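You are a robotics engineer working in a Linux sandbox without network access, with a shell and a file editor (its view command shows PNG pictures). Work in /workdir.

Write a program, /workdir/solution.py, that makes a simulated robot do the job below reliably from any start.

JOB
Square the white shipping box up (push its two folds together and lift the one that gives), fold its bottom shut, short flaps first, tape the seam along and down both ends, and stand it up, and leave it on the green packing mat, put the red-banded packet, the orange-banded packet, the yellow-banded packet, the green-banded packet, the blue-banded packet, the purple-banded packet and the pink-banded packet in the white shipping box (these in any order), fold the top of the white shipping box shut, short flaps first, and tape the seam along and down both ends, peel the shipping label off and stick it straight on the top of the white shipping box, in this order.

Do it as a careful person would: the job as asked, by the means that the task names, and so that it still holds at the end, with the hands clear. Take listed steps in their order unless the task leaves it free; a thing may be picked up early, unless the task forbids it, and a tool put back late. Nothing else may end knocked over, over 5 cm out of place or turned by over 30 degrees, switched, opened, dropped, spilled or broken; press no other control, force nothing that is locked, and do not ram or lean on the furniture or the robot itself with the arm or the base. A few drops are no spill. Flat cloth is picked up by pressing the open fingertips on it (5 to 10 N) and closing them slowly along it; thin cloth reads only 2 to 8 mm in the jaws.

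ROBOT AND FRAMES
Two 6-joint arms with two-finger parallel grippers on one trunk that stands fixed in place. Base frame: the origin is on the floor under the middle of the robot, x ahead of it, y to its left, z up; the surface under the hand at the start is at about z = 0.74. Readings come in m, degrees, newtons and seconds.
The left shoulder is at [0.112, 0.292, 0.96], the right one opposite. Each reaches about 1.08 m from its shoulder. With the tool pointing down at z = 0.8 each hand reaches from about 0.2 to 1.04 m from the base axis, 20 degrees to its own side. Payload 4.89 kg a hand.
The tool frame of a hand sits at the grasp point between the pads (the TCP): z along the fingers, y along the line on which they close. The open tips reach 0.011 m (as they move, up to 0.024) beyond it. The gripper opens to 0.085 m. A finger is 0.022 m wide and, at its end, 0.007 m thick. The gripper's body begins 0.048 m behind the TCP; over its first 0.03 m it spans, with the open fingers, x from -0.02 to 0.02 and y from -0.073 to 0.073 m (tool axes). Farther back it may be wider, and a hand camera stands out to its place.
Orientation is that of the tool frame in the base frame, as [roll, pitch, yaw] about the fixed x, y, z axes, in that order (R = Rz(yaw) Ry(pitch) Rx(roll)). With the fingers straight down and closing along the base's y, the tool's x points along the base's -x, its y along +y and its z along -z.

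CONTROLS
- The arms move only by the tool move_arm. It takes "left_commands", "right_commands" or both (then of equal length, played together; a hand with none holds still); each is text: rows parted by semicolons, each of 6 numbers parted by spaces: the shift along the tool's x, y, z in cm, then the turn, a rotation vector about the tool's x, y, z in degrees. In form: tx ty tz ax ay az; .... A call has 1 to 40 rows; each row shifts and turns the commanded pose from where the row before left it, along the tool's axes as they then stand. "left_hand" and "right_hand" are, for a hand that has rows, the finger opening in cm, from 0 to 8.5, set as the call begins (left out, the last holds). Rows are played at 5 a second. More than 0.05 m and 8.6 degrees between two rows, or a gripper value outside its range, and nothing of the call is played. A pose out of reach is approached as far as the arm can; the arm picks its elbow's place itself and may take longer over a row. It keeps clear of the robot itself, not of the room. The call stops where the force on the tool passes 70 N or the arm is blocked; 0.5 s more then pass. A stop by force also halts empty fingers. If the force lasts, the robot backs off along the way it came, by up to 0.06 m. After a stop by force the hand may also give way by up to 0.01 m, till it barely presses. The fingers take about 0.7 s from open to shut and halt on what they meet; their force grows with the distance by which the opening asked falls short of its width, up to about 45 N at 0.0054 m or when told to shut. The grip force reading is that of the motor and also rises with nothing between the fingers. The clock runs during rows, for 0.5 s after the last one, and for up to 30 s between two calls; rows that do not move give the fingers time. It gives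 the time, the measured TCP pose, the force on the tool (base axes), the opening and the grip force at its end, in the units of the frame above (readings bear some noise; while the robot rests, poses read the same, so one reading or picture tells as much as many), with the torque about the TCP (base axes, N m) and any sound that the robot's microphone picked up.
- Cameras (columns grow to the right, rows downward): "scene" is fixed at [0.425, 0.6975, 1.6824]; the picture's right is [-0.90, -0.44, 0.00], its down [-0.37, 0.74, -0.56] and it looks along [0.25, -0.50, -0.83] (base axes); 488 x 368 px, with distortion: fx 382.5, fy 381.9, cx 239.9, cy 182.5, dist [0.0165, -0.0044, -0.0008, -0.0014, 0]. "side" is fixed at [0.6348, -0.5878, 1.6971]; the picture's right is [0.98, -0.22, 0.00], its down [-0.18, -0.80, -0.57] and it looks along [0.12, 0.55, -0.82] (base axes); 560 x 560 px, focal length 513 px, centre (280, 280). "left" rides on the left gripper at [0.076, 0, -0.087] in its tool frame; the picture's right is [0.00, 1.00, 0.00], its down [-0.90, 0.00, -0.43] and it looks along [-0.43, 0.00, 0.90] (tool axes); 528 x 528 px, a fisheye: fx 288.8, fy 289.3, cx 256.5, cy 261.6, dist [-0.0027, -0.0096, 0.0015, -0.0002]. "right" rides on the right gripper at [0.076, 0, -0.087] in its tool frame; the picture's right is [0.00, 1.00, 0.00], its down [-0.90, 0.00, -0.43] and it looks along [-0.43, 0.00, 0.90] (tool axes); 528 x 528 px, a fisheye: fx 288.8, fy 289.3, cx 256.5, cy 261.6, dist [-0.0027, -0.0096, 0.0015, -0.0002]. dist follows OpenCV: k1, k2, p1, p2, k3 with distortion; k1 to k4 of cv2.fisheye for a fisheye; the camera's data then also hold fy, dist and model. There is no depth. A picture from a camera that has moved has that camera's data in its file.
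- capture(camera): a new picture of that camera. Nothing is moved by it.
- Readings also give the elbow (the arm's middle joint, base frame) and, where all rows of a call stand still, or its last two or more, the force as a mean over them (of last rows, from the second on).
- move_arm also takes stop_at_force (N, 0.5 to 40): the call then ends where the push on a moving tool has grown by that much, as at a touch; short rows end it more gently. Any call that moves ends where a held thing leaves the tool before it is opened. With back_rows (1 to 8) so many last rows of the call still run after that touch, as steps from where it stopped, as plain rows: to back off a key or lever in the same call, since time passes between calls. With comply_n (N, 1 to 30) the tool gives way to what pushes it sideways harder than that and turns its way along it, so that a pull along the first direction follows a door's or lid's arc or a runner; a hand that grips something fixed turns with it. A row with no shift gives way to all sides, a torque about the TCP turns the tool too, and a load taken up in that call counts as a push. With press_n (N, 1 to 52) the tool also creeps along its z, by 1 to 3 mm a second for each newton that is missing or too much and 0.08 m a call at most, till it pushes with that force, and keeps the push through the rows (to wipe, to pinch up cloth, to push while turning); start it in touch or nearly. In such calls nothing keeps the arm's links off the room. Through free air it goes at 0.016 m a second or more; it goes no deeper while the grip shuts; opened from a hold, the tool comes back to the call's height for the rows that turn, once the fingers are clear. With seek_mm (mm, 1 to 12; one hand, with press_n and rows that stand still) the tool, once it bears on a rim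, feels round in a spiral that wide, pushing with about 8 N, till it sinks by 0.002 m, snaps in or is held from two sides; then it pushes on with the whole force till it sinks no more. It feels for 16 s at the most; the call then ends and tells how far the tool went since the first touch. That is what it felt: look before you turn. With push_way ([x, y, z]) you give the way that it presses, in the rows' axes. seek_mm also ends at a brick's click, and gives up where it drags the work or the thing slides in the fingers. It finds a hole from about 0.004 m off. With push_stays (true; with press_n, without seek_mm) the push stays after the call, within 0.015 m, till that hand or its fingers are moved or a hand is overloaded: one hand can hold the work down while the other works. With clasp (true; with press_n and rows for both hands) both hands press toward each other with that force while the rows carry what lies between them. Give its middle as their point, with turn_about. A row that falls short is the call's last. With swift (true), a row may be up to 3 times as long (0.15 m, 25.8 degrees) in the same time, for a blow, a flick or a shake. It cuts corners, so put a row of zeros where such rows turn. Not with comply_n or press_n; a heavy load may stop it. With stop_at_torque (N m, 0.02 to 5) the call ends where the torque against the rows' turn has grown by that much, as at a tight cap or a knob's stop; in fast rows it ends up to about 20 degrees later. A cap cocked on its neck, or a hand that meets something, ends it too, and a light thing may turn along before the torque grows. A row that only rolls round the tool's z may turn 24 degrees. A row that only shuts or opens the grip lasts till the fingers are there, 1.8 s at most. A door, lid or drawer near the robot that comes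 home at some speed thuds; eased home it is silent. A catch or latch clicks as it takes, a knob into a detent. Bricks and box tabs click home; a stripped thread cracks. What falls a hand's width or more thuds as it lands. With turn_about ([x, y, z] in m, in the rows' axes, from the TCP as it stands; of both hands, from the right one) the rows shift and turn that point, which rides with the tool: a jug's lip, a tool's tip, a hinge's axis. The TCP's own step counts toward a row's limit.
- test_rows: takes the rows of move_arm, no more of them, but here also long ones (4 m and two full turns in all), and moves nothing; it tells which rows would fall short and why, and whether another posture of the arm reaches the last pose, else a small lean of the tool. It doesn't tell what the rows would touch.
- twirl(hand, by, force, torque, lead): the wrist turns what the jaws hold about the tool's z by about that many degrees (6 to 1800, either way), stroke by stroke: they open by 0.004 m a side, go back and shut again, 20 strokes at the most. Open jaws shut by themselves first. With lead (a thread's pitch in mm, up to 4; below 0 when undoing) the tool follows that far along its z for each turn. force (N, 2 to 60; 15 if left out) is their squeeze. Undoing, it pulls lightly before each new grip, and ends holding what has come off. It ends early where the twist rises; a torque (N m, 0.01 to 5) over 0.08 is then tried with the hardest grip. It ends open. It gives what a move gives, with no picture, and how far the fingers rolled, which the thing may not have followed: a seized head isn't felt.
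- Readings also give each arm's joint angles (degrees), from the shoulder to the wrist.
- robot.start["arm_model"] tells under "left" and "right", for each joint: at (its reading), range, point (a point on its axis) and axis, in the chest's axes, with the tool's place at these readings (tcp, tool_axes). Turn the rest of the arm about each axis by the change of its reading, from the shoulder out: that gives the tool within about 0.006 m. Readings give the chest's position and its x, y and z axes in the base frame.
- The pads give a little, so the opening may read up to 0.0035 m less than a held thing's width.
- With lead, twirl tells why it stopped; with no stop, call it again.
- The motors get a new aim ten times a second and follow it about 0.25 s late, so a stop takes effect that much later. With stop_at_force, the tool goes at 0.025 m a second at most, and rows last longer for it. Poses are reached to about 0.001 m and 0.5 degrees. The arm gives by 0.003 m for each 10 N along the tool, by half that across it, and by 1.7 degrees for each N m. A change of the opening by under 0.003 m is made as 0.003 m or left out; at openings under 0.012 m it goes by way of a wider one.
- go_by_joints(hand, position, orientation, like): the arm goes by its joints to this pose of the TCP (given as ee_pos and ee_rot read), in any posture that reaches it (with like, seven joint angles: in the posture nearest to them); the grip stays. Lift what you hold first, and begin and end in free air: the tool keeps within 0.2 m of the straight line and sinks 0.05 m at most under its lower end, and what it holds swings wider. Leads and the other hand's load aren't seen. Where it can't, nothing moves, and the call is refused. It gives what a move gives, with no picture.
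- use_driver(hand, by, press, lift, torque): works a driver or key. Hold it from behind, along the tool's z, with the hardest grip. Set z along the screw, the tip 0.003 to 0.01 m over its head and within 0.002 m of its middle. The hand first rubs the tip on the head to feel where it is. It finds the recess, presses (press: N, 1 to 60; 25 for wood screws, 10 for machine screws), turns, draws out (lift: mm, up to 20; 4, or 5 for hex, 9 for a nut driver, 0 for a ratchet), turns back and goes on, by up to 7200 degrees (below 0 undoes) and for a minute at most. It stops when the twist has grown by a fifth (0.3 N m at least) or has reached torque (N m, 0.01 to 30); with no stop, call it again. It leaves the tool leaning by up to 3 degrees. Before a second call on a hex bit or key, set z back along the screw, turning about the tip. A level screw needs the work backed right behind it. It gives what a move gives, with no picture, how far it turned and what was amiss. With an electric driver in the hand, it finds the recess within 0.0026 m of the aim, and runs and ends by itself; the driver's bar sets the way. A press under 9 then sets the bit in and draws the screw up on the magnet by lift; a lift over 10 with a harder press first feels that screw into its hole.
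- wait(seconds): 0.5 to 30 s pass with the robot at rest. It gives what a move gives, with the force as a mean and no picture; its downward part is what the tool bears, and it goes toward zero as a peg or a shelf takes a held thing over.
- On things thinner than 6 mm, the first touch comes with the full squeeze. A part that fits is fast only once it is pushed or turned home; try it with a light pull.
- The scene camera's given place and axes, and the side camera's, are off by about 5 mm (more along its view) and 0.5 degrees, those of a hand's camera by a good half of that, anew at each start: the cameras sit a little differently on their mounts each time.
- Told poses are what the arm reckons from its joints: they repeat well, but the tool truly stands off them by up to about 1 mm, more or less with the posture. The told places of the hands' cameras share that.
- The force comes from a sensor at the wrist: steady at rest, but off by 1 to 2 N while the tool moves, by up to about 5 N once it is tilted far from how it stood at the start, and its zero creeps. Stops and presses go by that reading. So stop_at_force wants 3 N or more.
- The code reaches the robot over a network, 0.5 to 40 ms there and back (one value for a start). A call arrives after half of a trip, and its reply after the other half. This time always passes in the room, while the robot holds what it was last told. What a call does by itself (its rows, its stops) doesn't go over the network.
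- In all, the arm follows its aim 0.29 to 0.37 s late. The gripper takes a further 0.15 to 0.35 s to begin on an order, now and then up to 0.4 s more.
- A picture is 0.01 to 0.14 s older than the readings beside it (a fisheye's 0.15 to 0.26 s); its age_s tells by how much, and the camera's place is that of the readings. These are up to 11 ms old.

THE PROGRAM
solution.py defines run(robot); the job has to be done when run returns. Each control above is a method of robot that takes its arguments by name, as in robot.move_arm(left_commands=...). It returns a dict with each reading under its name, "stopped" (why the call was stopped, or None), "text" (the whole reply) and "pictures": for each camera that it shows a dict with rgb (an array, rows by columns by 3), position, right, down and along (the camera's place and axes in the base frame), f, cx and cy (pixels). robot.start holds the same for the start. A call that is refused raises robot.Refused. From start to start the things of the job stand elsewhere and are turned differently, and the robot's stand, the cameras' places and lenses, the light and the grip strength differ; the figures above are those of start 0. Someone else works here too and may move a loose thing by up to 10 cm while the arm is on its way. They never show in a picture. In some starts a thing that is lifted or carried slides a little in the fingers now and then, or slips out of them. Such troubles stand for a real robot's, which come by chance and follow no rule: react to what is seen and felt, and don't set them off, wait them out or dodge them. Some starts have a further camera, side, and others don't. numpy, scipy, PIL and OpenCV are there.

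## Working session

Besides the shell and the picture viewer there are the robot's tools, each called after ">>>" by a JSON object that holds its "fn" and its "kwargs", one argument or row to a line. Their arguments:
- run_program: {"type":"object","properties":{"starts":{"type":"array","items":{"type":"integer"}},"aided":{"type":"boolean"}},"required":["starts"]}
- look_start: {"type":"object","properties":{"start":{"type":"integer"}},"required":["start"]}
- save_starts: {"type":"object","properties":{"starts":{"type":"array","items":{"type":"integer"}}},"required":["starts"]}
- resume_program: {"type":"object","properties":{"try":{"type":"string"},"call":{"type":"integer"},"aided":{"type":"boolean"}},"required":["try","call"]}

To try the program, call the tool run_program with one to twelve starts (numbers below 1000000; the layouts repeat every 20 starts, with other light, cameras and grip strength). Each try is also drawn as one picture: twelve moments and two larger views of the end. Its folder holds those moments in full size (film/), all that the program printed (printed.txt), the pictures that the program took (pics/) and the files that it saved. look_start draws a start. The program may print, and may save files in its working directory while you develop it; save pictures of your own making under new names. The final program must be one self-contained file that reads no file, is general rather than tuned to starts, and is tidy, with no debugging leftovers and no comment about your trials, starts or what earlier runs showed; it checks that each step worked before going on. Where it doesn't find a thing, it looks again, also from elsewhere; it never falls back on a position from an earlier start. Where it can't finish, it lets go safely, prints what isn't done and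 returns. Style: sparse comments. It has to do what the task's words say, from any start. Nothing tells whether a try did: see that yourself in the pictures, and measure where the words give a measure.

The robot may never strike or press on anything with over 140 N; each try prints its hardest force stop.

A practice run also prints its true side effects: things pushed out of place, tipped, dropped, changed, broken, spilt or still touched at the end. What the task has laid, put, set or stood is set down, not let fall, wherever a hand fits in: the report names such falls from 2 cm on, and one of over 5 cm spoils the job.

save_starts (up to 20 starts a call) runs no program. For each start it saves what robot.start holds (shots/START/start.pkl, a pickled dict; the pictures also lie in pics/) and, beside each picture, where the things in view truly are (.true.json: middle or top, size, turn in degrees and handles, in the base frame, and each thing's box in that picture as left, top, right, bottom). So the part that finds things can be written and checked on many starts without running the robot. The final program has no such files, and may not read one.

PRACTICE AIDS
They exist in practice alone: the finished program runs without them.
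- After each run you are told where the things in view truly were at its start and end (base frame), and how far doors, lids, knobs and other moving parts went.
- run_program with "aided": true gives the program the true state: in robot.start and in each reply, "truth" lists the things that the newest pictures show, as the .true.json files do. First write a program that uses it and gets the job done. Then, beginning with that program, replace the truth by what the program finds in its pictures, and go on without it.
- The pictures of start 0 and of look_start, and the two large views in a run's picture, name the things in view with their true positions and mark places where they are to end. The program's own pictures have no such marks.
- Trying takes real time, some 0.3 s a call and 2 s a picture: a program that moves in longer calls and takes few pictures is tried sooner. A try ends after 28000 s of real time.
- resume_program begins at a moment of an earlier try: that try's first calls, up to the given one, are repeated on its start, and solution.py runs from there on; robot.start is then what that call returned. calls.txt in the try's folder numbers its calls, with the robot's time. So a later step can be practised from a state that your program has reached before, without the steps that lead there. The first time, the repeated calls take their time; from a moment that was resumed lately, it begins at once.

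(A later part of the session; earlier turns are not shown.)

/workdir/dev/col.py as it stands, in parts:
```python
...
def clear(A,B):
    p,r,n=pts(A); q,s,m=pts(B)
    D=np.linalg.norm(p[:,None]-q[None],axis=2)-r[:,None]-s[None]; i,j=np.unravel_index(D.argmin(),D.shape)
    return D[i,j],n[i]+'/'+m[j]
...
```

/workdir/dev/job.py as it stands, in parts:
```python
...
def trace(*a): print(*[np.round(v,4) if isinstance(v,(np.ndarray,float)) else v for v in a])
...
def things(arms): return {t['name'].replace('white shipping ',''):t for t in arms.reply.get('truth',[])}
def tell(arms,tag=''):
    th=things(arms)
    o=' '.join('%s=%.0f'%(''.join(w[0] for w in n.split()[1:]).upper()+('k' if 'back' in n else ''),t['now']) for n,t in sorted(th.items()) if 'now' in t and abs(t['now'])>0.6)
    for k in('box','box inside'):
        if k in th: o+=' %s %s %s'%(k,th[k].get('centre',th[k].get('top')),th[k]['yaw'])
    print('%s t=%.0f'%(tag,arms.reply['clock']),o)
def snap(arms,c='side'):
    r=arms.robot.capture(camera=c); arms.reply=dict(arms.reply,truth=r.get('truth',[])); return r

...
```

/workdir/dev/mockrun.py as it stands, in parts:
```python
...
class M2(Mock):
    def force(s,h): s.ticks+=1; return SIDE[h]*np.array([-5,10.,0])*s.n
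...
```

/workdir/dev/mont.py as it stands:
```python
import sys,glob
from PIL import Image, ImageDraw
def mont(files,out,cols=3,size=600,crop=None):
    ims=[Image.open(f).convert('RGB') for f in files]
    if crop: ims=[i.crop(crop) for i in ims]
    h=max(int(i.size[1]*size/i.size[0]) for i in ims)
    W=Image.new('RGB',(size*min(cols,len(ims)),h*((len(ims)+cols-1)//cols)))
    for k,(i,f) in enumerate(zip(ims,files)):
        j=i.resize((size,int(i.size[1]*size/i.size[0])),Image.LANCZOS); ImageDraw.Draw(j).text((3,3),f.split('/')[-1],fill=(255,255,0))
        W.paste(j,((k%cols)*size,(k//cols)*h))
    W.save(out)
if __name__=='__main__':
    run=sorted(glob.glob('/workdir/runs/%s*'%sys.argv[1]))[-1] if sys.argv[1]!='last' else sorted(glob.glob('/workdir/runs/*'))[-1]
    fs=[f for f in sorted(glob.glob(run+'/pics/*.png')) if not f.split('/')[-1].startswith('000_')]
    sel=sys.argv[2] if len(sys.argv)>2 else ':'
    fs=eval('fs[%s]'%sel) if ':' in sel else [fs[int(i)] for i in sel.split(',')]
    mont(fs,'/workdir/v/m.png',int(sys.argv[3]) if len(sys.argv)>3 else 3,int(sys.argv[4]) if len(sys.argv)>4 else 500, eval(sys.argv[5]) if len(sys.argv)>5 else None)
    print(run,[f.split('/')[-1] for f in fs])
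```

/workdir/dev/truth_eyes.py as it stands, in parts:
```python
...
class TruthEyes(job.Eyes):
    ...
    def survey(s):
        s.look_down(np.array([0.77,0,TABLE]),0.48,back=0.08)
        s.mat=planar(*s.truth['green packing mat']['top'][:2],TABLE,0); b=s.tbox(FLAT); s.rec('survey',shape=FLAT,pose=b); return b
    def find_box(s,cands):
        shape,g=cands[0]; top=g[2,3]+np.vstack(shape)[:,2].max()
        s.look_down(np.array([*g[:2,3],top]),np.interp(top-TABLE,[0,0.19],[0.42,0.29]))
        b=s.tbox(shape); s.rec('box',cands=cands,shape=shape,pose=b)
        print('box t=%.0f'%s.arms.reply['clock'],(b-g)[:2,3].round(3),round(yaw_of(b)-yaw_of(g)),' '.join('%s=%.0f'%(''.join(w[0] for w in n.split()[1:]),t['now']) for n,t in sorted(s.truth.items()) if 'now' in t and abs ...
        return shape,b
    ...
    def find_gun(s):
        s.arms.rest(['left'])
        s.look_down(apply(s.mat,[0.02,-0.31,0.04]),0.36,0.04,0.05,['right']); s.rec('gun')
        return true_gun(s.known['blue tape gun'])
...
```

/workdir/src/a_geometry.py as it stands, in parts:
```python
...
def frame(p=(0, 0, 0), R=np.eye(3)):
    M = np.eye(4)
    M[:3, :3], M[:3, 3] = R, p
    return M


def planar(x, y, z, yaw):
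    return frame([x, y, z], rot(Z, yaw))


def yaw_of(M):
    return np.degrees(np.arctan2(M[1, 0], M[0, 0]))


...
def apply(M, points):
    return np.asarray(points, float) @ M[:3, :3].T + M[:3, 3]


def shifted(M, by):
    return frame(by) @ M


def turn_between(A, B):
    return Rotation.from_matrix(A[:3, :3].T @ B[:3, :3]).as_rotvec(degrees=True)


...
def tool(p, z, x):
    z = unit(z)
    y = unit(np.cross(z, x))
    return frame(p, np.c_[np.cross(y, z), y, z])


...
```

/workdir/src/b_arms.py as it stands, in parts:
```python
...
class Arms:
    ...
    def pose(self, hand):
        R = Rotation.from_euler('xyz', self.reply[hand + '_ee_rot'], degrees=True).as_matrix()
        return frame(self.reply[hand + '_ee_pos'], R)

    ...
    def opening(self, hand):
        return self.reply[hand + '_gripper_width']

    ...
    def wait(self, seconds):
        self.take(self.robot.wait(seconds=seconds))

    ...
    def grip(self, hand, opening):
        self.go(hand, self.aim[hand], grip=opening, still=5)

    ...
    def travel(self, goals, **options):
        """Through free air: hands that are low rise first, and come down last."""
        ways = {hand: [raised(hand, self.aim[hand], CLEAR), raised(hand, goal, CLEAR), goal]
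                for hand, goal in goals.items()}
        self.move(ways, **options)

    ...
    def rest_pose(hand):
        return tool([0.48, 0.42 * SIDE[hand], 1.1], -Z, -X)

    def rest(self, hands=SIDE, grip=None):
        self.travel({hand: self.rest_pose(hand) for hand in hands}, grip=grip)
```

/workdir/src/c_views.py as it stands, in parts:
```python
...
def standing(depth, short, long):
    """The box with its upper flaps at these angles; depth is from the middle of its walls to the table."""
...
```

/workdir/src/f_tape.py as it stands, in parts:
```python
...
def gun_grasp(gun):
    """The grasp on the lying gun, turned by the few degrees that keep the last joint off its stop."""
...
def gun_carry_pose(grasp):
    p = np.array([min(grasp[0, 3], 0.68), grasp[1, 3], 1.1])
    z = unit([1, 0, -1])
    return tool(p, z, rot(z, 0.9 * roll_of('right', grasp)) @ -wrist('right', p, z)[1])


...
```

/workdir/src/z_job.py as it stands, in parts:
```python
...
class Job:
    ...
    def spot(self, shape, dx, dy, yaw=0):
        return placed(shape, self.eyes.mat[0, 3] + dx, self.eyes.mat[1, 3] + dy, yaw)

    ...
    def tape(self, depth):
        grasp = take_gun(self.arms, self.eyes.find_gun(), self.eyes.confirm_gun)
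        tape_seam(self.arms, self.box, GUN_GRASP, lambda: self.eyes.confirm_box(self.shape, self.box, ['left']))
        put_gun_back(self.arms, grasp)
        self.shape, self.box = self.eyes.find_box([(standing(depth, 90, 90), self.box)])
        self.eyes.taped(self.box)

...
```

>>> {"fn": "run_program", "kwargs": {
  "starts": [0],
  "aided": true
}}

```text
start 0: the program ran to its end; ended at 1081 s after 447 calls; force stops 0; side effects: none; picture: runs/038_start0/film.png
truly, at the start (base frame, m): white shipping box middle [0.74, 0.135, 0.742], turned -90.0 degrees; green packing mat top [0.748, 0.05, 0.74], turned 90.0 degrees; red-banded packet middle [0.609, 0.363, 0.75], turned -157.0 degrees; white shipping box inside top [0.695, 0.135, 0.828], turned -90.0 degrees; orange-banded packet middle [0.72, 0.345, 0.75], turned -92.0 degrees; yellow-banded packet middle [0.846, 0.328, 0.75], turned 8.0 degrees; green-banded packet middle [0.919, 0.456, 0.75], turned 60.0 degrees; blue-banded packet middle [0.605, 0.477, 0.75], turned -121.0 degrees; purple-banded packet middle [0.745, 0.571, 0.75], turned -177.0 degrees; pink-banded packet middle [0.802, 0.459, 0.75], turned -40.0 degrees; shipping label middle [0.798, -0.415, 0.815], turned -90.0 degrees; white shipping box back bottom flap middle [0.646, -0.035, 0.752], turned to 0.0 degrees (shut 90.0, open 0.0); white shipping box right bottom flap middle [0.65, -0.08, 0.745], turned to -0.0 degrees (shut 90.0, open 0.0); white shipping box front bottom flap middle [0.646, 0.135, 0.742], turned to 0.0 degrees (shut 90.0, open 0.0); white shipping box back wall middle [0.74, -0.035, 0.752], turned to 178.0 degrees (shut 90.0, open 0.0); white shipping box right wall middle [0.74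, -0.08, 0.745], turned to 2.0 degrees (shut 90.0, open 0.0)
truly, at the end (base frame, m): white shipping box middle [0.796, 0.049, 0.792], turned -90.0 degrees; green packing mat top [0.748, 0.05, 0.74], turned 90.0 degrees; red-banded packet middle [0.762, -0.003, 0.757], turned 89.0 degrees; white shipping box inside top [0.709, 0.049, 0.748], turned -90.0 degrees; orange-banded packet middle [0.646, 0.101, 0.757], turned -90.0 degrees; yellow-banded packet middle [0.703, -0.004, 0.757], turned -90.0 degrees; green-banded packet middle [0.707, 0.049, 0.778], turned 89.0 degrees; blue-banded packet middle [0.757, 0.1, 0.757], turned -89.0 degrees; purple-banded packet middle [0.651, -0.001, 0.757], turned 90.0 degrees; pink-banded packet middle [0.706, 0.1, 0.757], turned 90.0 degrees; shipping label middle [0.757, 0.05, 0.875], turned 0.0 degrees; white shipping box left top flap middle [0.71, 0.137, 0.841], turned to 87.8 degrees (shut 90.0, open 0.0)
truly, parts that move: white shipping box back bottom flap turns from 90 (shut) to 0 (open) degrees: 0 at the start, 0 to 90.4 on the way, 90.2 at the end; white shipping box right bottom flap turns from 90 (shut) to 0 (open) degrees: -0 at the start, -0 to 138.9 on the way, 89.7 at the end; white shipping box front bottom flap turns from 90 (shut) to 0 (open) degrees: 0 at the start, 0 to 90.4 on the way, 90 at the end; white shipping box back wall turns from 90 (shut) to 0 (open) degrees: 178 at the start, 46.5 to 178 on the way, 90.4 at the end; white shipping box right wall turns from 90 (shut) to 0 (open) degrees: 2 at the start, 2 to 133.5 on the way, 89.5 at the end; white shipping box left wall turns from 90 (shut) to 0 (open) degrees: 2 at the start, 2 to 90.6 on the way, 89.5 at the end; white shipping box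 left bottom flap turns from 90 (shut) to 0 (open) degrees: 0 at the start, 0 to 152.5 on the way, 89.7 at the end; white shipping box left top flap turns from 90 (shut) to 0 (open) degrees: 0 at the start, 0 to 141.9 on the way, 87.8 at the end
== square the box up 0
box t=27 [ 0.004 -0.   ] 0 bw=178
box t=72 [ 0.004 -0.003] 0 
squeeze 15.15
box t=105 [0.003 0.   ] 0 
{}
== fold its bottom shut 105
box t=139 [ 0.    -0.008] -1 lbf=93 rbf=84
squeeze 14.6978
box t=164 [-0.001  0.   ] 0 lbf=93 rbf=84
box t=193 [-0.003 -0.007] 1 bbf=50 fbf=51 lbf=93 rbf=88
{}
== tape its bottom 193
box t=355 [0.002 0.001] 1 lbf=93
{'snap': 1, 'rip': 13}
== stand it up 357
squeeze 9.3553
box t=382 [0.002 0.   ] 0 lbf=93
squeeze 17.25
box t=414 [0.002 0.002] 0 
squeeze 15.4
box t=447 [ 0.002 -0.   ] 0 
squeeze 14.75
box t=472 [0.    0.001] 0 
{}
== put the packets in 472
short by 0.001 [ 0.7  0.2 -0.3]
short by 0.001 [ 0.5  0.2 -0.5]
short by 0.001 [-0.1 -0.1 -0.6]
short by 0.001 [ 0.3 -0.4  0.8]
short by 0.001 [0.6 0.  1.3]
short by 0.001 [ 0.4 -0.4  0.3]
short by 0.001 [-0.4 -0.4  0.2]
box t=695 [0.001 0.   ] 0 
{}
== fold its top shut 695
box t=727 [0. 0.] 0 ltf=86 rtf=86
squeeze 13.75
box t=752 [-0.001  0.   ] 0 ltf=86 rtf=86
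box t=781 [0. 0.] 0 btf=50 ftf=50 ltf=88 rtf=88
{}
== tape its top 781
box t=937 [ 0.    -0.001] 0 btf=53 ftf=53 ltf=88 rtf=88
{}
== stick the label on 939
squeeze 12.6219
box t=964 [0.001 0.001] 0 btf=53 ftf=53 ltf=88 rtf=88
laid {'name': 'shipping label', 'centre': [0.746, 0.049, 0.868], 'size': [0.092, 0.12, 0.0], 'yaw': 0.0, 'tilt': 33, 'foot_top_z': [0.847, 0.89]}
pinned {'name': 'shipping label', 'centre': [0.746, 0.053, 0.857], 'size': [0.092, 0.12, 0.0], 'yaw': 0.0, 'tilt': 0, 'foot_top_z': [0.845, 0.869]}
let go {'name': 'shipping label', 'centre': [0.746, 0.05, 0.846], 'size': [0.092, 0.12, 0.0], 'yaw': 0.0, 'tilt': 0, 'foot_top_z': [0.844, 0.847]}
(array([ 0.048 , -0.001 ,  0.0825]), 0.0, 37, [0.847, 0.903])
{}
```

View /workdir/runs/038_start0/film.png

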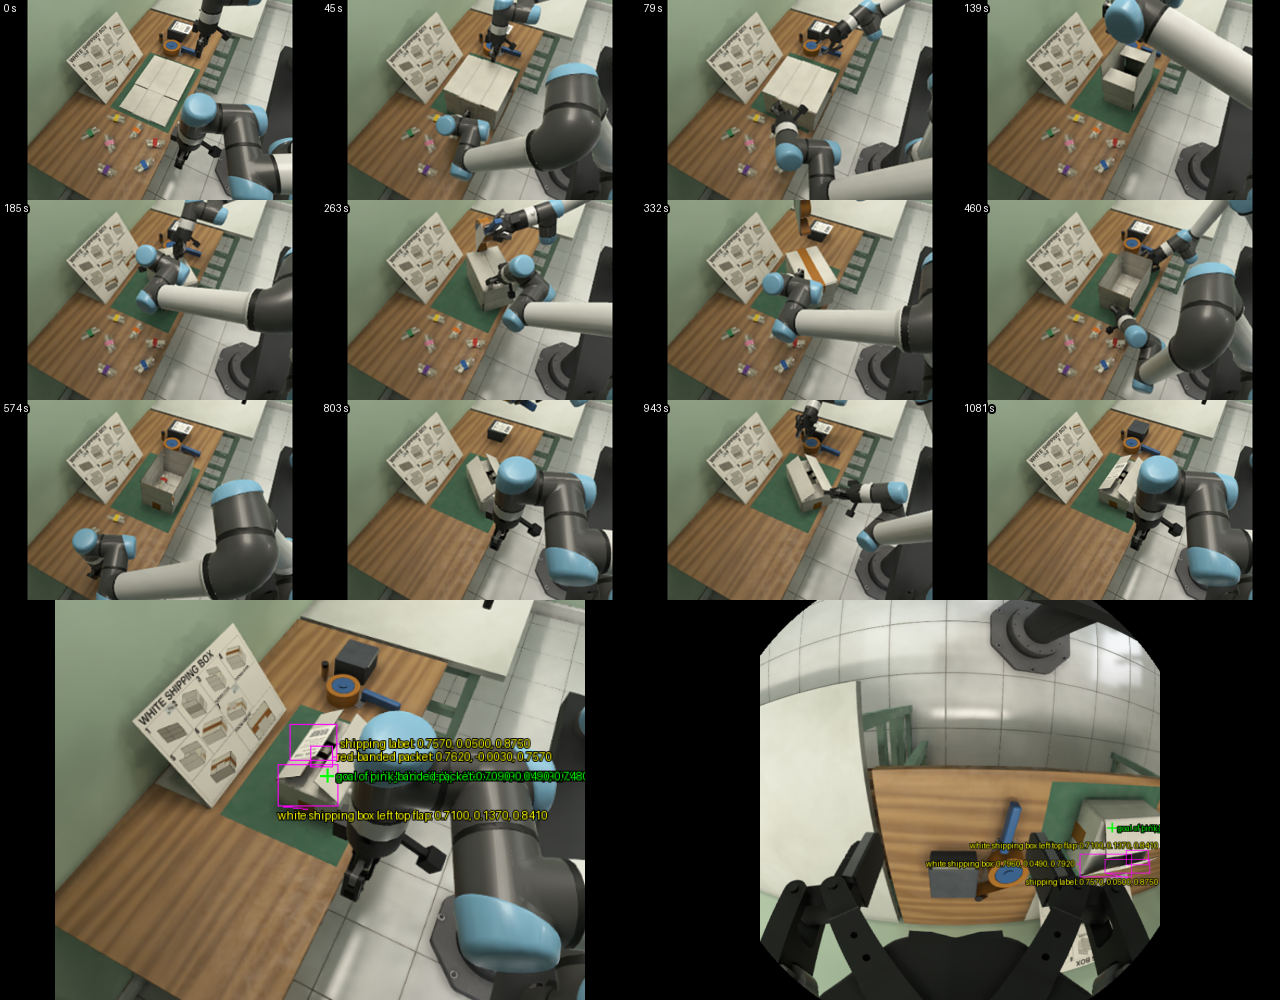

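```bash
cd /workdir
awk '{print substr($0,1,150)}' runs/038_start0/calls.txt | awk 'NR>=305 && NR<=385' | cut -c1-130 | head -90
```

```text
305 765.2 s move_arm
306 773.7 s wait
307 776.0 s move_arm
308 777.3 s move_arm
309 780.6 s move_arm
310 780.7 s capture
311 780.7 s capture
312 784.4 s move_arm
313 787.1 s move_arm
314 787.2 s capture
315 790.3 s move_arm
316 792.8 s move_arm
317 792.9 s capture
318 794.4 s move_arm
319 797.1 s move_arm
320 799.6 s move_arm
321 803.1 s move_arm
322 808.8 s move_arm
323 812.3 s move_arm
324 812.4 s capture
325 814.1 s move_arm
326 817.4 s move_arm
327 818.9 s move_arm
328 820.4 s move_arm
329 822.3 s move_arm
330 824.0 s move_arm
331 825.7 s move_arm
332 827.2 s move_arm
333 828.7 s move_arm
334 830.2 s move_arm
335 832.3 s move_arm
336 833.8 s move_arm
337 835.9 s move_arm
338 844.6 s move_arm
339 846.4 s move_arm
340 848.1 s move_arm
341 849.6 s move_arm
342 851.1 s move_arm
343 853.4 s move_arm
344 854.9 s move_arm
345 856.4 s move_arm
346 857.9 s move_arm
347 860.2 s move_arm
348 862.1 s move_arm
349 863.6 s move_arm
350 867.1 s move_arm
351 869.0 s move_arm
352 870.5 s move_arm
353 872.0 s move_arm
354 876.0 s move_arm
355 879.1 s move_arm
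356 882.2 s move_arm
357 883.8 s move_arm
358 886.5 s move_arm
359 888.0 s move_arm
360 889.5 s move_arm
361 894.4 s move_arm
362 896.1 s move_arm
363 897.6 s move_arm
364 899.1 s move_arm
365 901.2 s move_arm
366 902.7 s move_arm
367 904.8 s move_arm
368 908.1 s move_arm
369 913.0 s move_arm
370 915.5 s move_arm
371 922.8 s move_arm
372 925.7 s move_arm
373 929.4 s move_arm
374 932.1 s move_arm
375 936.6 s move_arm
376 936.6 s capture
377 936.7 s capture
378 939.0 s move_arm
379 939.0 s capture
380 939.1 s capture
381 943.4 s move_arm
382 943.4 s capture
383 943.5 s capture
384 950.0 s move_arm
385 952.1 s move_arm
```

```bash
cd /workdir && cat > solution.py <<'E'
import sys; sys.path.insert(0,'/workdir/dev')
import job
from job import *
from truth_eyes import TruthEyes
def run(robot):
    J=Job(robot); J.eyes=E=TruthEyes(J.arms); a=J.arms
    E.mat=planar(0.748,0.05,TABLE,0)
    J.shape=standing(LID,90,50); J.shape,J.box=E.find_box([(J.shape,J.spot(J.shape,-0.06,-0.01,45))])
    P=a.press
    def press(hand,way,force,give,idle,reach):
        g=P(hand,way,force,give,idle,reach); trace(hand,g,(a.force(hand)-idle).round(1),apply(inv(J.box)@a.pose('right')@inv(GUN_GRASP),ROLLER),a.sounds); a.sounds.clear()
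        press.n+=1
        if press.n in (2,4,6,9,13): snap(a,'side'); tell(a)
        return g
    press.n=0; a.press=press
    J.tape(LID)
E
```

```text
(no output)
```

>>> {"fn": "resume_program", "kwargs": {
  "try": "038_start0",
  "call": 309,
  "aided": true
}}

```text
start 0: the program ran to its end; ended at 938 s after 76 calls; force stops 0; side effects: none; picture: runs/039_start0/film.png
truly, at the start (base frame, m): white shipping box middle [0.74, 0.135, 0.742], turned -90.0 degrees; green packing mat top [0.748, 0.05, 0.74], turned 90.0 degrees; red-banded packet middle [0.609, 0.363, 0.75], turned -157.0 degrees; white shipping box inside top [0.695, 0.135, 0.828], turned -90.0 degrees; orange-banded packet middle [0.72, 0.345, 0.75], turned -92.0 degrees; yellow-banded packet middle [0.846, 0.328, 0.75], turned 8.0 degrees; green-banded packet middle [0.919, 0.456, 0.75], turned 60.0 degrees; blue-banded packet middle [0.605, 0.477, 0.75], turned -121.0 degrees; purple-banded packet middle [0.745, 0.571, 0.75], turned -177.0 degrees; pink-banded packet middle [0.802, 0.459, 0.75], turned -40.0 degrees; shipping label middle [0.798, -0.415, 0.815], turned -90.0 degrees; white shipping box back bottom flap middle [0.646, -0.035, 0.752], turned to 0.0 degrees (shut 90.0, open 0.0); white shipping box right bottom flap middle [0.65, -0.08, 0.745], turned to -0.0 degrees (shut 90.0, open 0.0); white shipping box front bottom flap middle [0.646, 0.135, 0.742], turned to 0.0 degrees (shut 90.0, open 0.0); white shipping box back wall middle [0.74, -0.035, 0.752], turned to 178.0 degrees (shut 90.0, open 0.0); white shipping box right wall middle [0.74, -0.08, 0.745], turned to 2.0 degrees (shut 90.0, open 0.0)
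truly, at the end (base frame, m): white shipping box middle [0.748, 0.1, 0.792], turned -45.0 degrees; shipping label middle [0.798, -0.415, 0.815], turned -90.0 degrees; white shipping box back top flap middle [0.651, 0.001, 0.869], turned to 53.2 degrees (shut 90.0, open 0.0); white shipping box left top flap middle [0.625, 0.101, 0.841], turned to 87.8 degrees (shut 90.0, open 0.0); white shipping box front top flap middle [0.724, 0.076, 0.869], turned to 53.4 degrees (shut 90.0, open 0.0); white shipping box right top flap middle [0.75, -0.024, 0.841], turned to 87.8 degrees (shut 90.0, open 0.0); white shipping box left wall middle [0.594, 0.131, 0.792], turned to 89.5 degrees (shut 90.0, open 0.0); white shipping box back wall middle [0.627, -0.024, 0.792], turned to 90.5 degrees (shut 90.0, open 0.0); white shipping box right wall middle [0.781, -0.055, 0.792], turned to 89.5 degrees (shut 90.0, open 0.0); white shipping box right bottom flap middle [0.75, -0.024, 0.745], turned to 89.7 degrees (shut 90.0, open 0.0); blue tape gun middle [0.773, -0.281, 0.769], turned -5.0 degrees; label feeder middle [0.821, -0.415, 0.777], turned -90.0 degrees
truly, parts that move: white shipping box back bottom flap turns from 90 (shut) to 0 (open) degrees: 0 at the start, 0 to 90.4 on the way, 90.2 at the end; white shipping box right bottom flap turns from 90 (shut) to 0 (open) degrees: -0 at the start, -0 to 138.9 on the way, 89.7 at the end; white shipping box front bottom flap turns from 90 (shut) to 0 (open) degrees: 0 at the start, 0 to 90.4 on the way, 90.2 at the end; white shipping box back wall turns from 90 (shut) to 0 (open) degrees: 178 at the start, 46.5 to 178 on the way, 90.5 at the end; white shipping box right wall turns from 90 (shut) to 0 (open) degrees: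 2 at the start, 2 to 133.5 on the way, 89.5 at the end; white shipping box left wall turns from 90 (shut) to 0 (open) degrees: 2 at the start, 2 to 90.6 on the way, 89.5 at the end; white shipping box left bottom flap turns from 90 (shut) to 0 (open) degrees: 0 at the start, 0 to 152.5 on the way, 89.7 at the end; white shipping box left top flap turns from 90 (shut) to 0 (open) degrees: 0 at the start, 0 to 141.9 on the way, 87.8 at the end
box t=782 [-0.001  0.   ] 0 btf=50 ftf=50 ltf=88 rtf=88
left 0.0085 [ 1.1 -1.6 23.7] [ 0.0008 -0.1858  0.0806] []
right 0.0112 [ 5.1 -6.2  1.1] [ 0.0026 -0.1426 -0.0021] []
 t=830 BTFk=90 LBF=90 LTF=90 LW=90 box [0.749, 0.101, 0.792] -45.0 box inside [0.687, 0.04, 0.748] -45.0
right 0.002 [ 4.7 -6.1  1.2] [ 0.0022 -0.1415  0.0211] []
right 0.0 [ 5.2 -4.9 -1. ] [ 0.0022 -0.141   0.0449] []
 t=836 BTFk=90 LBF=90 LTF=90 LW=90 box [0.749, 0.101, 0.792] -45.0 box inside [0.687, 0.04, 0.748] -45.0
right 0.0086 [-1.1 -0.1  7.6] [ 0.0015 -0.1199  0.0591] []
right 0.0008 [ 0.1 -1.   8.1] [ 0.0008 -0.0963  0.0591] []
 t=857 BTFk=90 LBF=90 LTF=90 LW=90 box [0.749, 0.101, 0.792] -45.0 box inside [0.687, 0.04, 0.748] -45.0
right 0.0 [ 1.  -1.1  7.5] [ 0.0013 -0.0694  0.0588] []
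left 0.0089 [-7.7 -0.6 24.6] [ 0.0022 -0.0705  0.0611] []
right 0.001 [ 0.7 -0.8  7.4] [ 0.0006 -0.02    0.0589] []
 t=875 FTF=90 LBF=90 LTF=90 LW=90 box [0.749, 0.101, 0.792] -45.0 box inside [0.688, 0.04, 0.748] -45.0
right -0.0012 [ 0.5 -1.   8.2] [0.0014 0.029  0.0586] []
right 0.0024 [ 4.8 -6.   8.5] [-0.0017  0.07    0.0583] []
right -0.0012 [ 1.9 -1.2  8.6] [0.0001 0.1181 0.0545] []
right 0.0073 [-5.   5.6  0.4] [0.0028 0.1423 0.0406] []
 t=900 FTF=86 LBF=90 LTF=90 LW=90 box [0.75, 0.101, 0.792] -45.0 box inside [0.688, 0.04, 0.748] -45.0
right 0.0 [-5.7  5.1  2. ] [0.0027 0.142  0.0175] []
right 0.0 [-5.6  5.1  1.6] [ 0.0034  0.1418 -0.0055] []
box t=936 [ 0.    -0.001] 0 btf=53 ftf=53 ltf=88 rtf=88
```

```bash
cd /workdir && ls runs/039_start0/pics/*.png | xargs -n1 basename | tr '\n' ' '; python3 - <<'E'
import sys,glob; sys.path.insert(0,'dev')
from mont import mont
fs=sorted(glob.glob('runs/039_start0/pics/*side.png'))[-5:]
mont(fs,'v/m.png',3,520,(140,170,400,430))
E
```

```text
357_left.png 358_right.png 361_right.png 364_right.png 372_left.png 382_side.png 386_side.png 396_side.png 406_side.png 419_side.png 430_left.png 431_right.png 433_left.png 434_right.png 
```

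View /workdir/v/m.png

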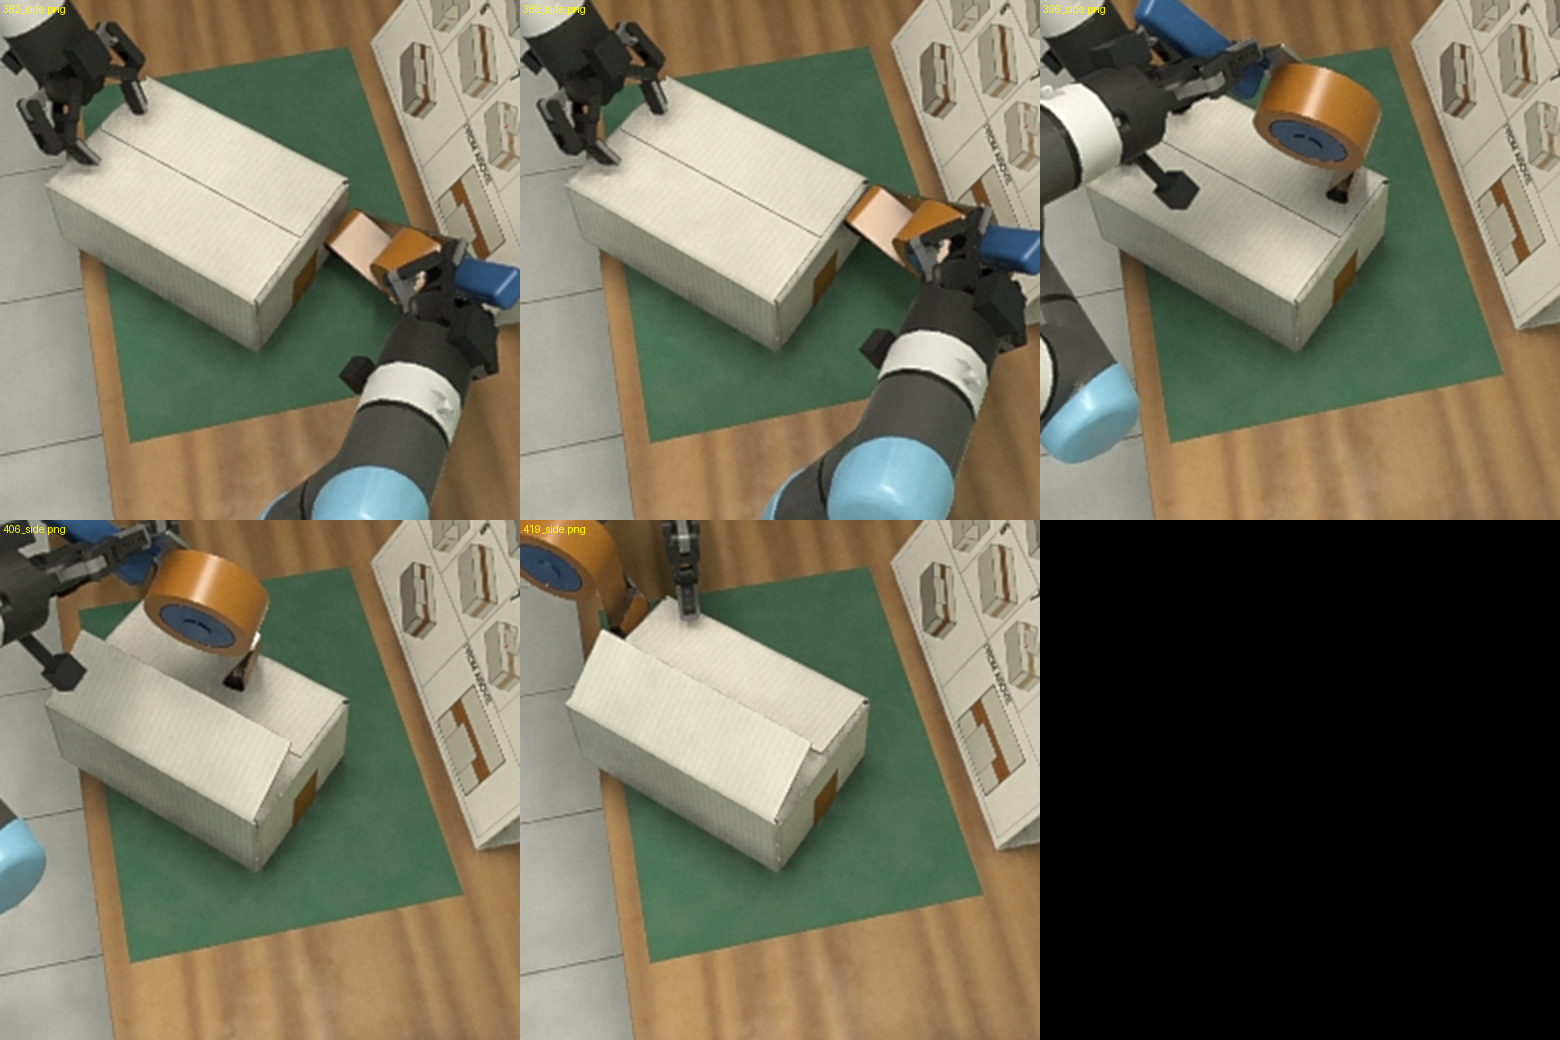

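```bash
cd /workdir && cat > solution.py <<'E'
import sys; sys.path.insert(0,'/workdir/dev')
import job
from job import *
from truth_eyes import TruthEyes
def run(robot):
    J=Job(robot); J.eyes=E=TruthEyes(J.arms); a=J.arms
    E.mat=planar(0.748,0.05,TABLE,0)
    J.shape=standing(LID,90,50); J.shape,J.box=E.find_box([(J.shape,J.spot(J.shape,-0.06,-0.01,45))])
    def rep(tag):
        snap(a,'right'); snap(a,'side'); t=things(a).get('blue tape gun'); P=a.pose('right')
        trace(tag,a.opening('right'),a.reply['right_grip_force'],P[:3,:3].T@a.force('right'),P[:3,:3].T@a.reply['right_torque'],t and (apply(GUN_GRASP@inv(P),t['centre']),t['yaw'],t['tilt']))
    gun=E.find_gun(); grasp=gun_grasp(gun); trace(gun[:3,3],yaw_of(gun),turn_between(gun@GUN_GRASP,grasp))
    a.travel({'left': a.rest_pose('left'), 'right': gun_carry_pose(grasp)})
    a.go('right', shifted(grasp, 0.12 * Z), grip=0.085, still=3); rep('over')
    a.go('right', shifted(grasp, 0.05 * Z), grip=0.055, still=2)
    a.go('right', grasp, step=0.005, touch=15); rep('down')
    a.grip('right',0); rep('shut')
    a.go('right',shifted(grasp,0.03*Z),step=0.025,still=3); rep('3')
    a.go('right',shifted(grasp,0.12*Z),step=0.025,still=3); rep('12')
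    a.go('right',gun_carry_pose(grasp),step=0.025,still=3); rep('carry')
    R = rot(X, 25) @ np.c_[-Z, -Y, -X]
    a.go('right',J.box @ frame(np.array([0,-0.1855,0.08]) - R @ ROLLER, R) @ GUN_GRASP,step=0.03,still=3); rep('ready')
E
```

```text
(no output)
```

>>> {"fn": "resume_program", "kwargs": {
  "try": "038_start0",
  "call": 309,
  "aided": true
}}

```text
start 0: the program crashed; ended at 782 s after 3 calls; force stops 0; side effects: none; picture: runs/040_start0/film.png
truly, at the start (base frame, m): white shipping box middle [0.74, 0.135, 0.742], turned -90.0 degrees; green packing mat top [0.748, 0.05, 0.74], turned 90.0 degrees; red-banded packet middle [0.609, 0.363, 0.75], turned -157.0 degrees; white shipping box inside top [0.695, 0.135, 0.828], turned -90.0 degrees; orange-banded packet middle [0.72, 0.345, 0.75], turned -92.0 degrees; yellow-banded packet middle [0.846, 0.328, 0.75], turned 8.0 degrees; green-banded packet middle [0.919, 0.456, 0.75], turned 60.0 degrees; blue-banded packet middle [0.605, 0.477, 0.75], turned -121.0 degrees; purple-banded packet middle [0.745, 0.571, 0.75], turned -177.0 degrees; pink-banded packet middle [0.802, 0.459, 0.75], turned -40.0 degrees; shipping label middle [0.798, -0.415, 0.815], turned -90.0 degrees; white shipping box back bottom flap middle [0.646, -0.035, 0.752], turned to 0.0 degrees (shut 90.0, open 0.0); white shipping box right bottom flap middle [0.65, -0.08, 0.745], turned to -0.0 degrees (shut 90.0, open 0.0); white shipping box front bottom flap middle [0.646, 0.135, 0.742], turned to 0.0 degrees (shut 90.0, open 0.0); white shipping box back wall middle [0.74, -0.035, 0.752], turned to 178.0 degrees (shut 90.0, open 0.0); white shipping box right wall middle [0.74, -0.08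, 0.745], turned to 2.0 degrees (shut 90.0, open 0.0)
truly, at the end (base frame, m): white shipping box middle [0.749, 0.101, 0.792], turned -45.0 degrees; blue-banded packet middle [0.685, 0.109, 0.757], turned -45.0 degrees; purple-banded packet middle [0.682, -0.037, 0.757], turned 135.0 degrees; shipping label middle [0.798, -0.415, 0.815], turned -90.0 degrees; white shipping box back top flap middle [0.65, 0.001, 0.871], turned to 49.6 degrees (shut 90.0, open 0.0); white shipping box front top flap middle [0.726, 0.078, 0.871], turned to 49.8 degrees (shut 90.0, open 0.0); white shipping box left top flap middle [0.626, 0.103, 0.841], turned to 87.6 degrees (shut 90.0, open 0.0); white shipping box right top flap middle [0.75, -0.024, 0.841], turned to 87.6 degrees (shut 90.0, open 0.0); white shipping box left wall middle [0.595, 0.133, 0.792], turned to 89.6 degrees (shut 90.0, open 0.0); white shipping box back wall middle [0.626, -0.022, 0.792], turned to 90.4 degrees (shut 90.0, open 0.0); white shipping box right wall middle [0.78, -0.055, 0.792], turned to 89.6 degrees (shut 90.0, open 0.0); white shipping box left bottom flap middle [0.626, 0.103, 0.745], turned to 89.7 degrees (shut 90.0, open 0.0); white shipping box right bottom flap middle [0.75, -0.024, 0.745], turned to 89.7 degrees (shut 90.0, open 0.0); white shipping box back bottom flap middle [0.657, 0.008, 0.742], turned to 90.0 degrees (shut 90.0, open 0.0); white shipping box front bottom flap middle [0.719, 0.07, 0.742], turned to 90.0 degrees (shut 90.0, open 0.0); blue tape gun middle [0.769, -0.275, 0.769], turned -6.0 degrees
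truly, parts that move: white shipping box back bottom flap turns from 90 (shut) to 0 (open) degrees: 0 at the start, 0 to 90 on the way, 90 at the end; white shipping box right bottom flap turns from 90 (shut) to 0 (open) degrees: -0 at the start, -0 to 89.7 on the way, 89.7 at the end; white shipping box front bottom flap turns from 90 (shut) to 0 (open) degrees: 0 at the start, 0 to 90 on the way, 90 at the end; white shipping box back wall turns from 90 (shut) to 0 (open) degrees: 178 at the start, 90.4 to 178 on the way, 90.4 at the end; white shipping box right wall turns from 90 (shut) to 0 (open) degrees: 2 at the start, 2 to 89.6 on the way, 89.6 at the end; white shipping box back top flap turns from 90 (shut) to 0 (open) degrees: 49.6 at the start, 49.6 to 49.6 on the way, 49.6 at the end; white shipping box front top flap turns from 90 (shut) to 0 (open) degrees: 49.8 at the start, 49.8 to 49.8 on the way, 49.8 at the end; white shipping box left top flap turns from 90 (shut) to 0 (open) degrees: 87.6 at the start, 87.6 to 87.6 on the way, 87.6 at the end
no truth for box
Traceback (most recent call last):
  File "solution.py", line 8, in run
    J.shape=standing(LID,90,50); J.shape,J.box=E.find_box([(J.shape,J.spot(J.shape,-0.06,-0.01,45))])
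                                               ~~~~~~~~~~^^^^^^^^^^^^^^^^^^^^^^^^^^^^^^^^^^^^^^^^^^^^
  File "/workdir/dev/truth_eyes.py", line 28, in find_box
    print('box t=%.0f'%s.arms.reply['clock'],(b-g)[:2,3].round(3),round(yaw_of(b)-yaw_of(g)),' '.join('%s=%.0f'%(''.join(w[0] for w in n.split()[1:]),t['now']) for n,t in sorted(s.truth.items()) if 'now' in t and abs(t['now'])>2 and abs(t['now']-90)>2))
                                              ~^~
TypeError: unsupported operand type(s) for -: 'NoneType' and 'float'
```

```bash
cd /workdir && sed -i "s/b=s.tbox(shape); s.rec('box',cands=cands,shape=shape,pose=b)/b=s.tbox(shape); s.rec('box',cands=cands,shape=shape,pose=b); b=g if b is None else b/" dev/truth_eyes.py
```

```text
(no output)
```

>>> {"fn": "resume_program", "kwargs": {
  "try": "038_start0",
  "call": 309,
  "aided": true
}}

```text
start 0: the program ran to its end; ended at 815 s after 29 calls; force stops 0; side effects: pc gun is still touched; picture: runs/041_start0/film.png
truly, at the start (base frame, m): white shipping box middle [0.74, 0.135, 0.742], turned -90.0 degrees; green packing mat top [0.748, 0.05, 0.74], turned 90.0 degrees; red-banded packet middle [0.609, 0.363, 0.75], turned -157.0 degrees; white shipping box inside top [0.695, 0.135, 0.828], turned -90.0 degrees; orange-banded packet middle [0.72, 0.345, 0.75], turned -92.0 degrees; yellow-banded packet middle [0.846, 0.328, 0.75], turned 8.0 degrees; green-banded packet middle [0.919, 0.456, 0.75], turned 60.0 degrees; blue-banded packet middle [0.605, 0.477, 0.75], turned -121.0 degrees; purple-banded packet middle [0.745, 0.571, 0.75], turned -177.0 degrees; pink-banded packet middle [0.802, 0.459, 0.75], turned -40.0 degrees; shipping label middle [0.798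, -0.415, 0.815], turned -90.0 degrees; white shipping box back bottom flap middle [0.646, -0.035, 0.752], turned to 0.0 degrees (shut 90.0, open 0.0); white shipping box right bottom flap middle [0.65, -0.08, 0.745], turned to -0.0 degrees (shut 90.0, open 0.0); white shipping box front bottom flap middle [0.646, 0.135, 0.742], turned to 0.0 degrees (shut 90.0, open 0.0); white shipping box back wall middle [0.74, -0.035, 0.752], turned to 178.0 degrees (shut 90.0, open 0.0); white shipping box right wall middle [0.74, -0.08, 0.745], turned to 2.0 degrees (shut 90.0, open 0.0)
truly, at the end (base frame, m): white shipping box middle [0.749, 0.101, 0.792], turned -45.0 degrees; blue-banded packet middle [0.685, 0.109, 0.757], turned -45.0 degrees; purple-banded packet middle [0.682, -0.037, 0.757], turned 135.0 degrees; shipping label middle [0.798, -0.415, 0.815], turned -90.0 degrees; blue tape gun middle [0.903, -0.161, 0.979], turned 112.0 degrees; white shipping box right top flap middle [0.75, -0.024, 0.841], turned to 87.6 degrees (shut 90.0, open 0.0); white shipping box right wall middle [0.78, -0.055, 0.792], turned to 89.6 degrees (shut 90.0, open 0.0); white shipping box front top flap middle [0.726, 0.078, 0.871], turned to 49.8 degrees (shut 90.0, open 0.0); white shipping box back top flap middle [0.65, 0.001, 0.871], turned to 49.6 degrees (shut 90.0, open 0.0); shipping box leaflet middle [1.044, 0.07, 0.873], turned -90.0 degrees; white shipping box right bottom flap middle [0.75, -0.024, 0.745], turned to 89.7 degrees (shut 90.0, open 0.0); label feeder middle [0.821, -0.415, 0.777], turned -90.0 degrees; white shipping box back wall middle [0.626, -0.022, 0.792], turned to 90.4 degrees (shut 90.0, open 0.0); white shipping box front bottom flap middle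 [0.719, 0.07, 0.742], turned to 90.0 degrees (shut 90.0, open 0.0); white shipping box back bottom flap middle [0.657, 0.008, 0.742], turned to 90.0 degrees (shut 90.0, open 0.0); white shipping box left top flap middle [0.626, 0.103, 0.841], turned to 87.6 degrees (shut 90.0, open 0.0)
truly, parts that move: white shipping box back bottom flap turns from 90 (shut) to 0 (open) degrees: 0 at the start, 0 to 90 on the way, 90 at the end; white shipping box right bottom flap turns from 90 (shut) to 0 (open) degrees: -0 at the start, -0 to 89.7 on the way, 89.7 at the end; white shipping box front bottom flap turns from 90 (shut) to 0 (open) degrees: 0 at the start, 0 to 90 on the way, 90 at the end; white shipping box back wall turns from 90 (shut) to 0 (open) degrees: 178 at the start, 90.4 to 178 on the way, 90.4 at the end; white shipping box right wall turns from 90 (shut) to 0 (open) degrees: 2 at the start, 2 to 89.6 on the way, 89.6 at the end; white shipping box back top flap turns from 90 (shut) to 0 (open) degrees: 49.6 at the start, 49.6 to 49.6 on the way, 49.6 at the end; white shipping box front top flap turns from 90 (shut) to 0 (open) degrees: 49.8 at the start, 49.8 to 49.8 on the way, 49.8 at the end; white shipping box left top flap turns from 90 (shut) to 0 (open) degrees: 87.6 at the start, 87.6 to 87.6 on the way, 87.6 at the end
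no truth for box
box t=782 [0. 0.] 0 btf=50 ftf=50 ltf=88 rtf=88
[ 0.6766 -0.2839  0.769 ] -6.0 [0. 0. 0.]
over 0.0853 0.1 [ 0.7329 -0.9651 -0.2854] [-0.1678 -0.0946 -0.0025] (array([ 0.0889,  0.0175, -0.1202]), -6.0, 0)
down 0.0551 0.1 [ 0.9067 -0.4874 -0.0177] [-0.0932 -0.1115 -0.0096] (array([0.0887, 0.0176, 0.0001]), -6.0, 0)
shut 0.022 44.7 [ 0.1633  0.398  -0.3674] [-0.0616  0.1135  0.0955] (array([0.0889, 0.0177, 0.0002]), -6.0, 0)
3 0.022 44.8 [-0.8972  0.2343  4.4419] [-0.0753 -0.3643 -0.0154] (array([ 0.0891,  0.0178, -0.0019]), -6.0, 4)
12 0.022 44.5 [-0.6548 -0.8905  4.3068] [-0.2285 -0.4    -0.013 ] (array([ 0.0908,  0.0184, -0.0066]), -6.0, 10)
carry 0.022 44.4 [-2.178  -0.0241  2.9674] [-0.305  -0.3247  0.0212] (array([ 0.0897,  0.0183, -0.0071]), -21.0, 21)
ready 0.022 45.3 [ 0.5103 -1.8695 -0.4411] [ 0.06    0.4572 -0.1115] (array([ 0.0904,  0.017 , -0.0083]), 112.0, 100)
```

```bash
cd /workdir
cat > solution.py <<'E'
import sys; sys.path.insert(0,'/workdir/dev')
import job
from job import *
from truth_eyes import TruthEyes
def run(robot):
    J=Job(robot); J.eyes=E=TruthEyes(J.arms); a=J.arms
    a.rest(); E.survey()
    def rep():
        snap(a,'right'); t=things(a).get('blue tape gun'); P=a.pose('right')
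        return t and (apply(job.GUN_GRASP@inv(P),t['centre']).round(3).tolist(),t['tilt'])
    for x in (0.035,0.047,0.035,0.047):
        job.GUN_GRASP=tool([x, 0, 0], [sin(18), 0, -cos(18)], X)
        gun=E.find_gun(); grasp=gun_grasp(gun)
        a.go('right', shifted(grasp, 0.12 * Z), grip=0.055)
        a.go('right', shifted(grasp, 0.05 * Z), still=2)
        hit=a.go('right', grasp, step=0.005, touch=15)
        a.grip('right',0)
        a.go('right',shifted(grasp,0.12*Z),step=0.025,still=3); r1=rep(); a.wait(5); r2=rep()
        print(x,hit,a.reply['right_grip_force'],r1,r2)
        a.go('right', shifted(grasp, 0.03 * Z),step=0.025); a.go('right', grasp, step=0.003); a.grip('right',0.055); a.go('right', shifted(grasp, 0.12 * Z))
    a.rest()
E
```

```text
(no output)
```

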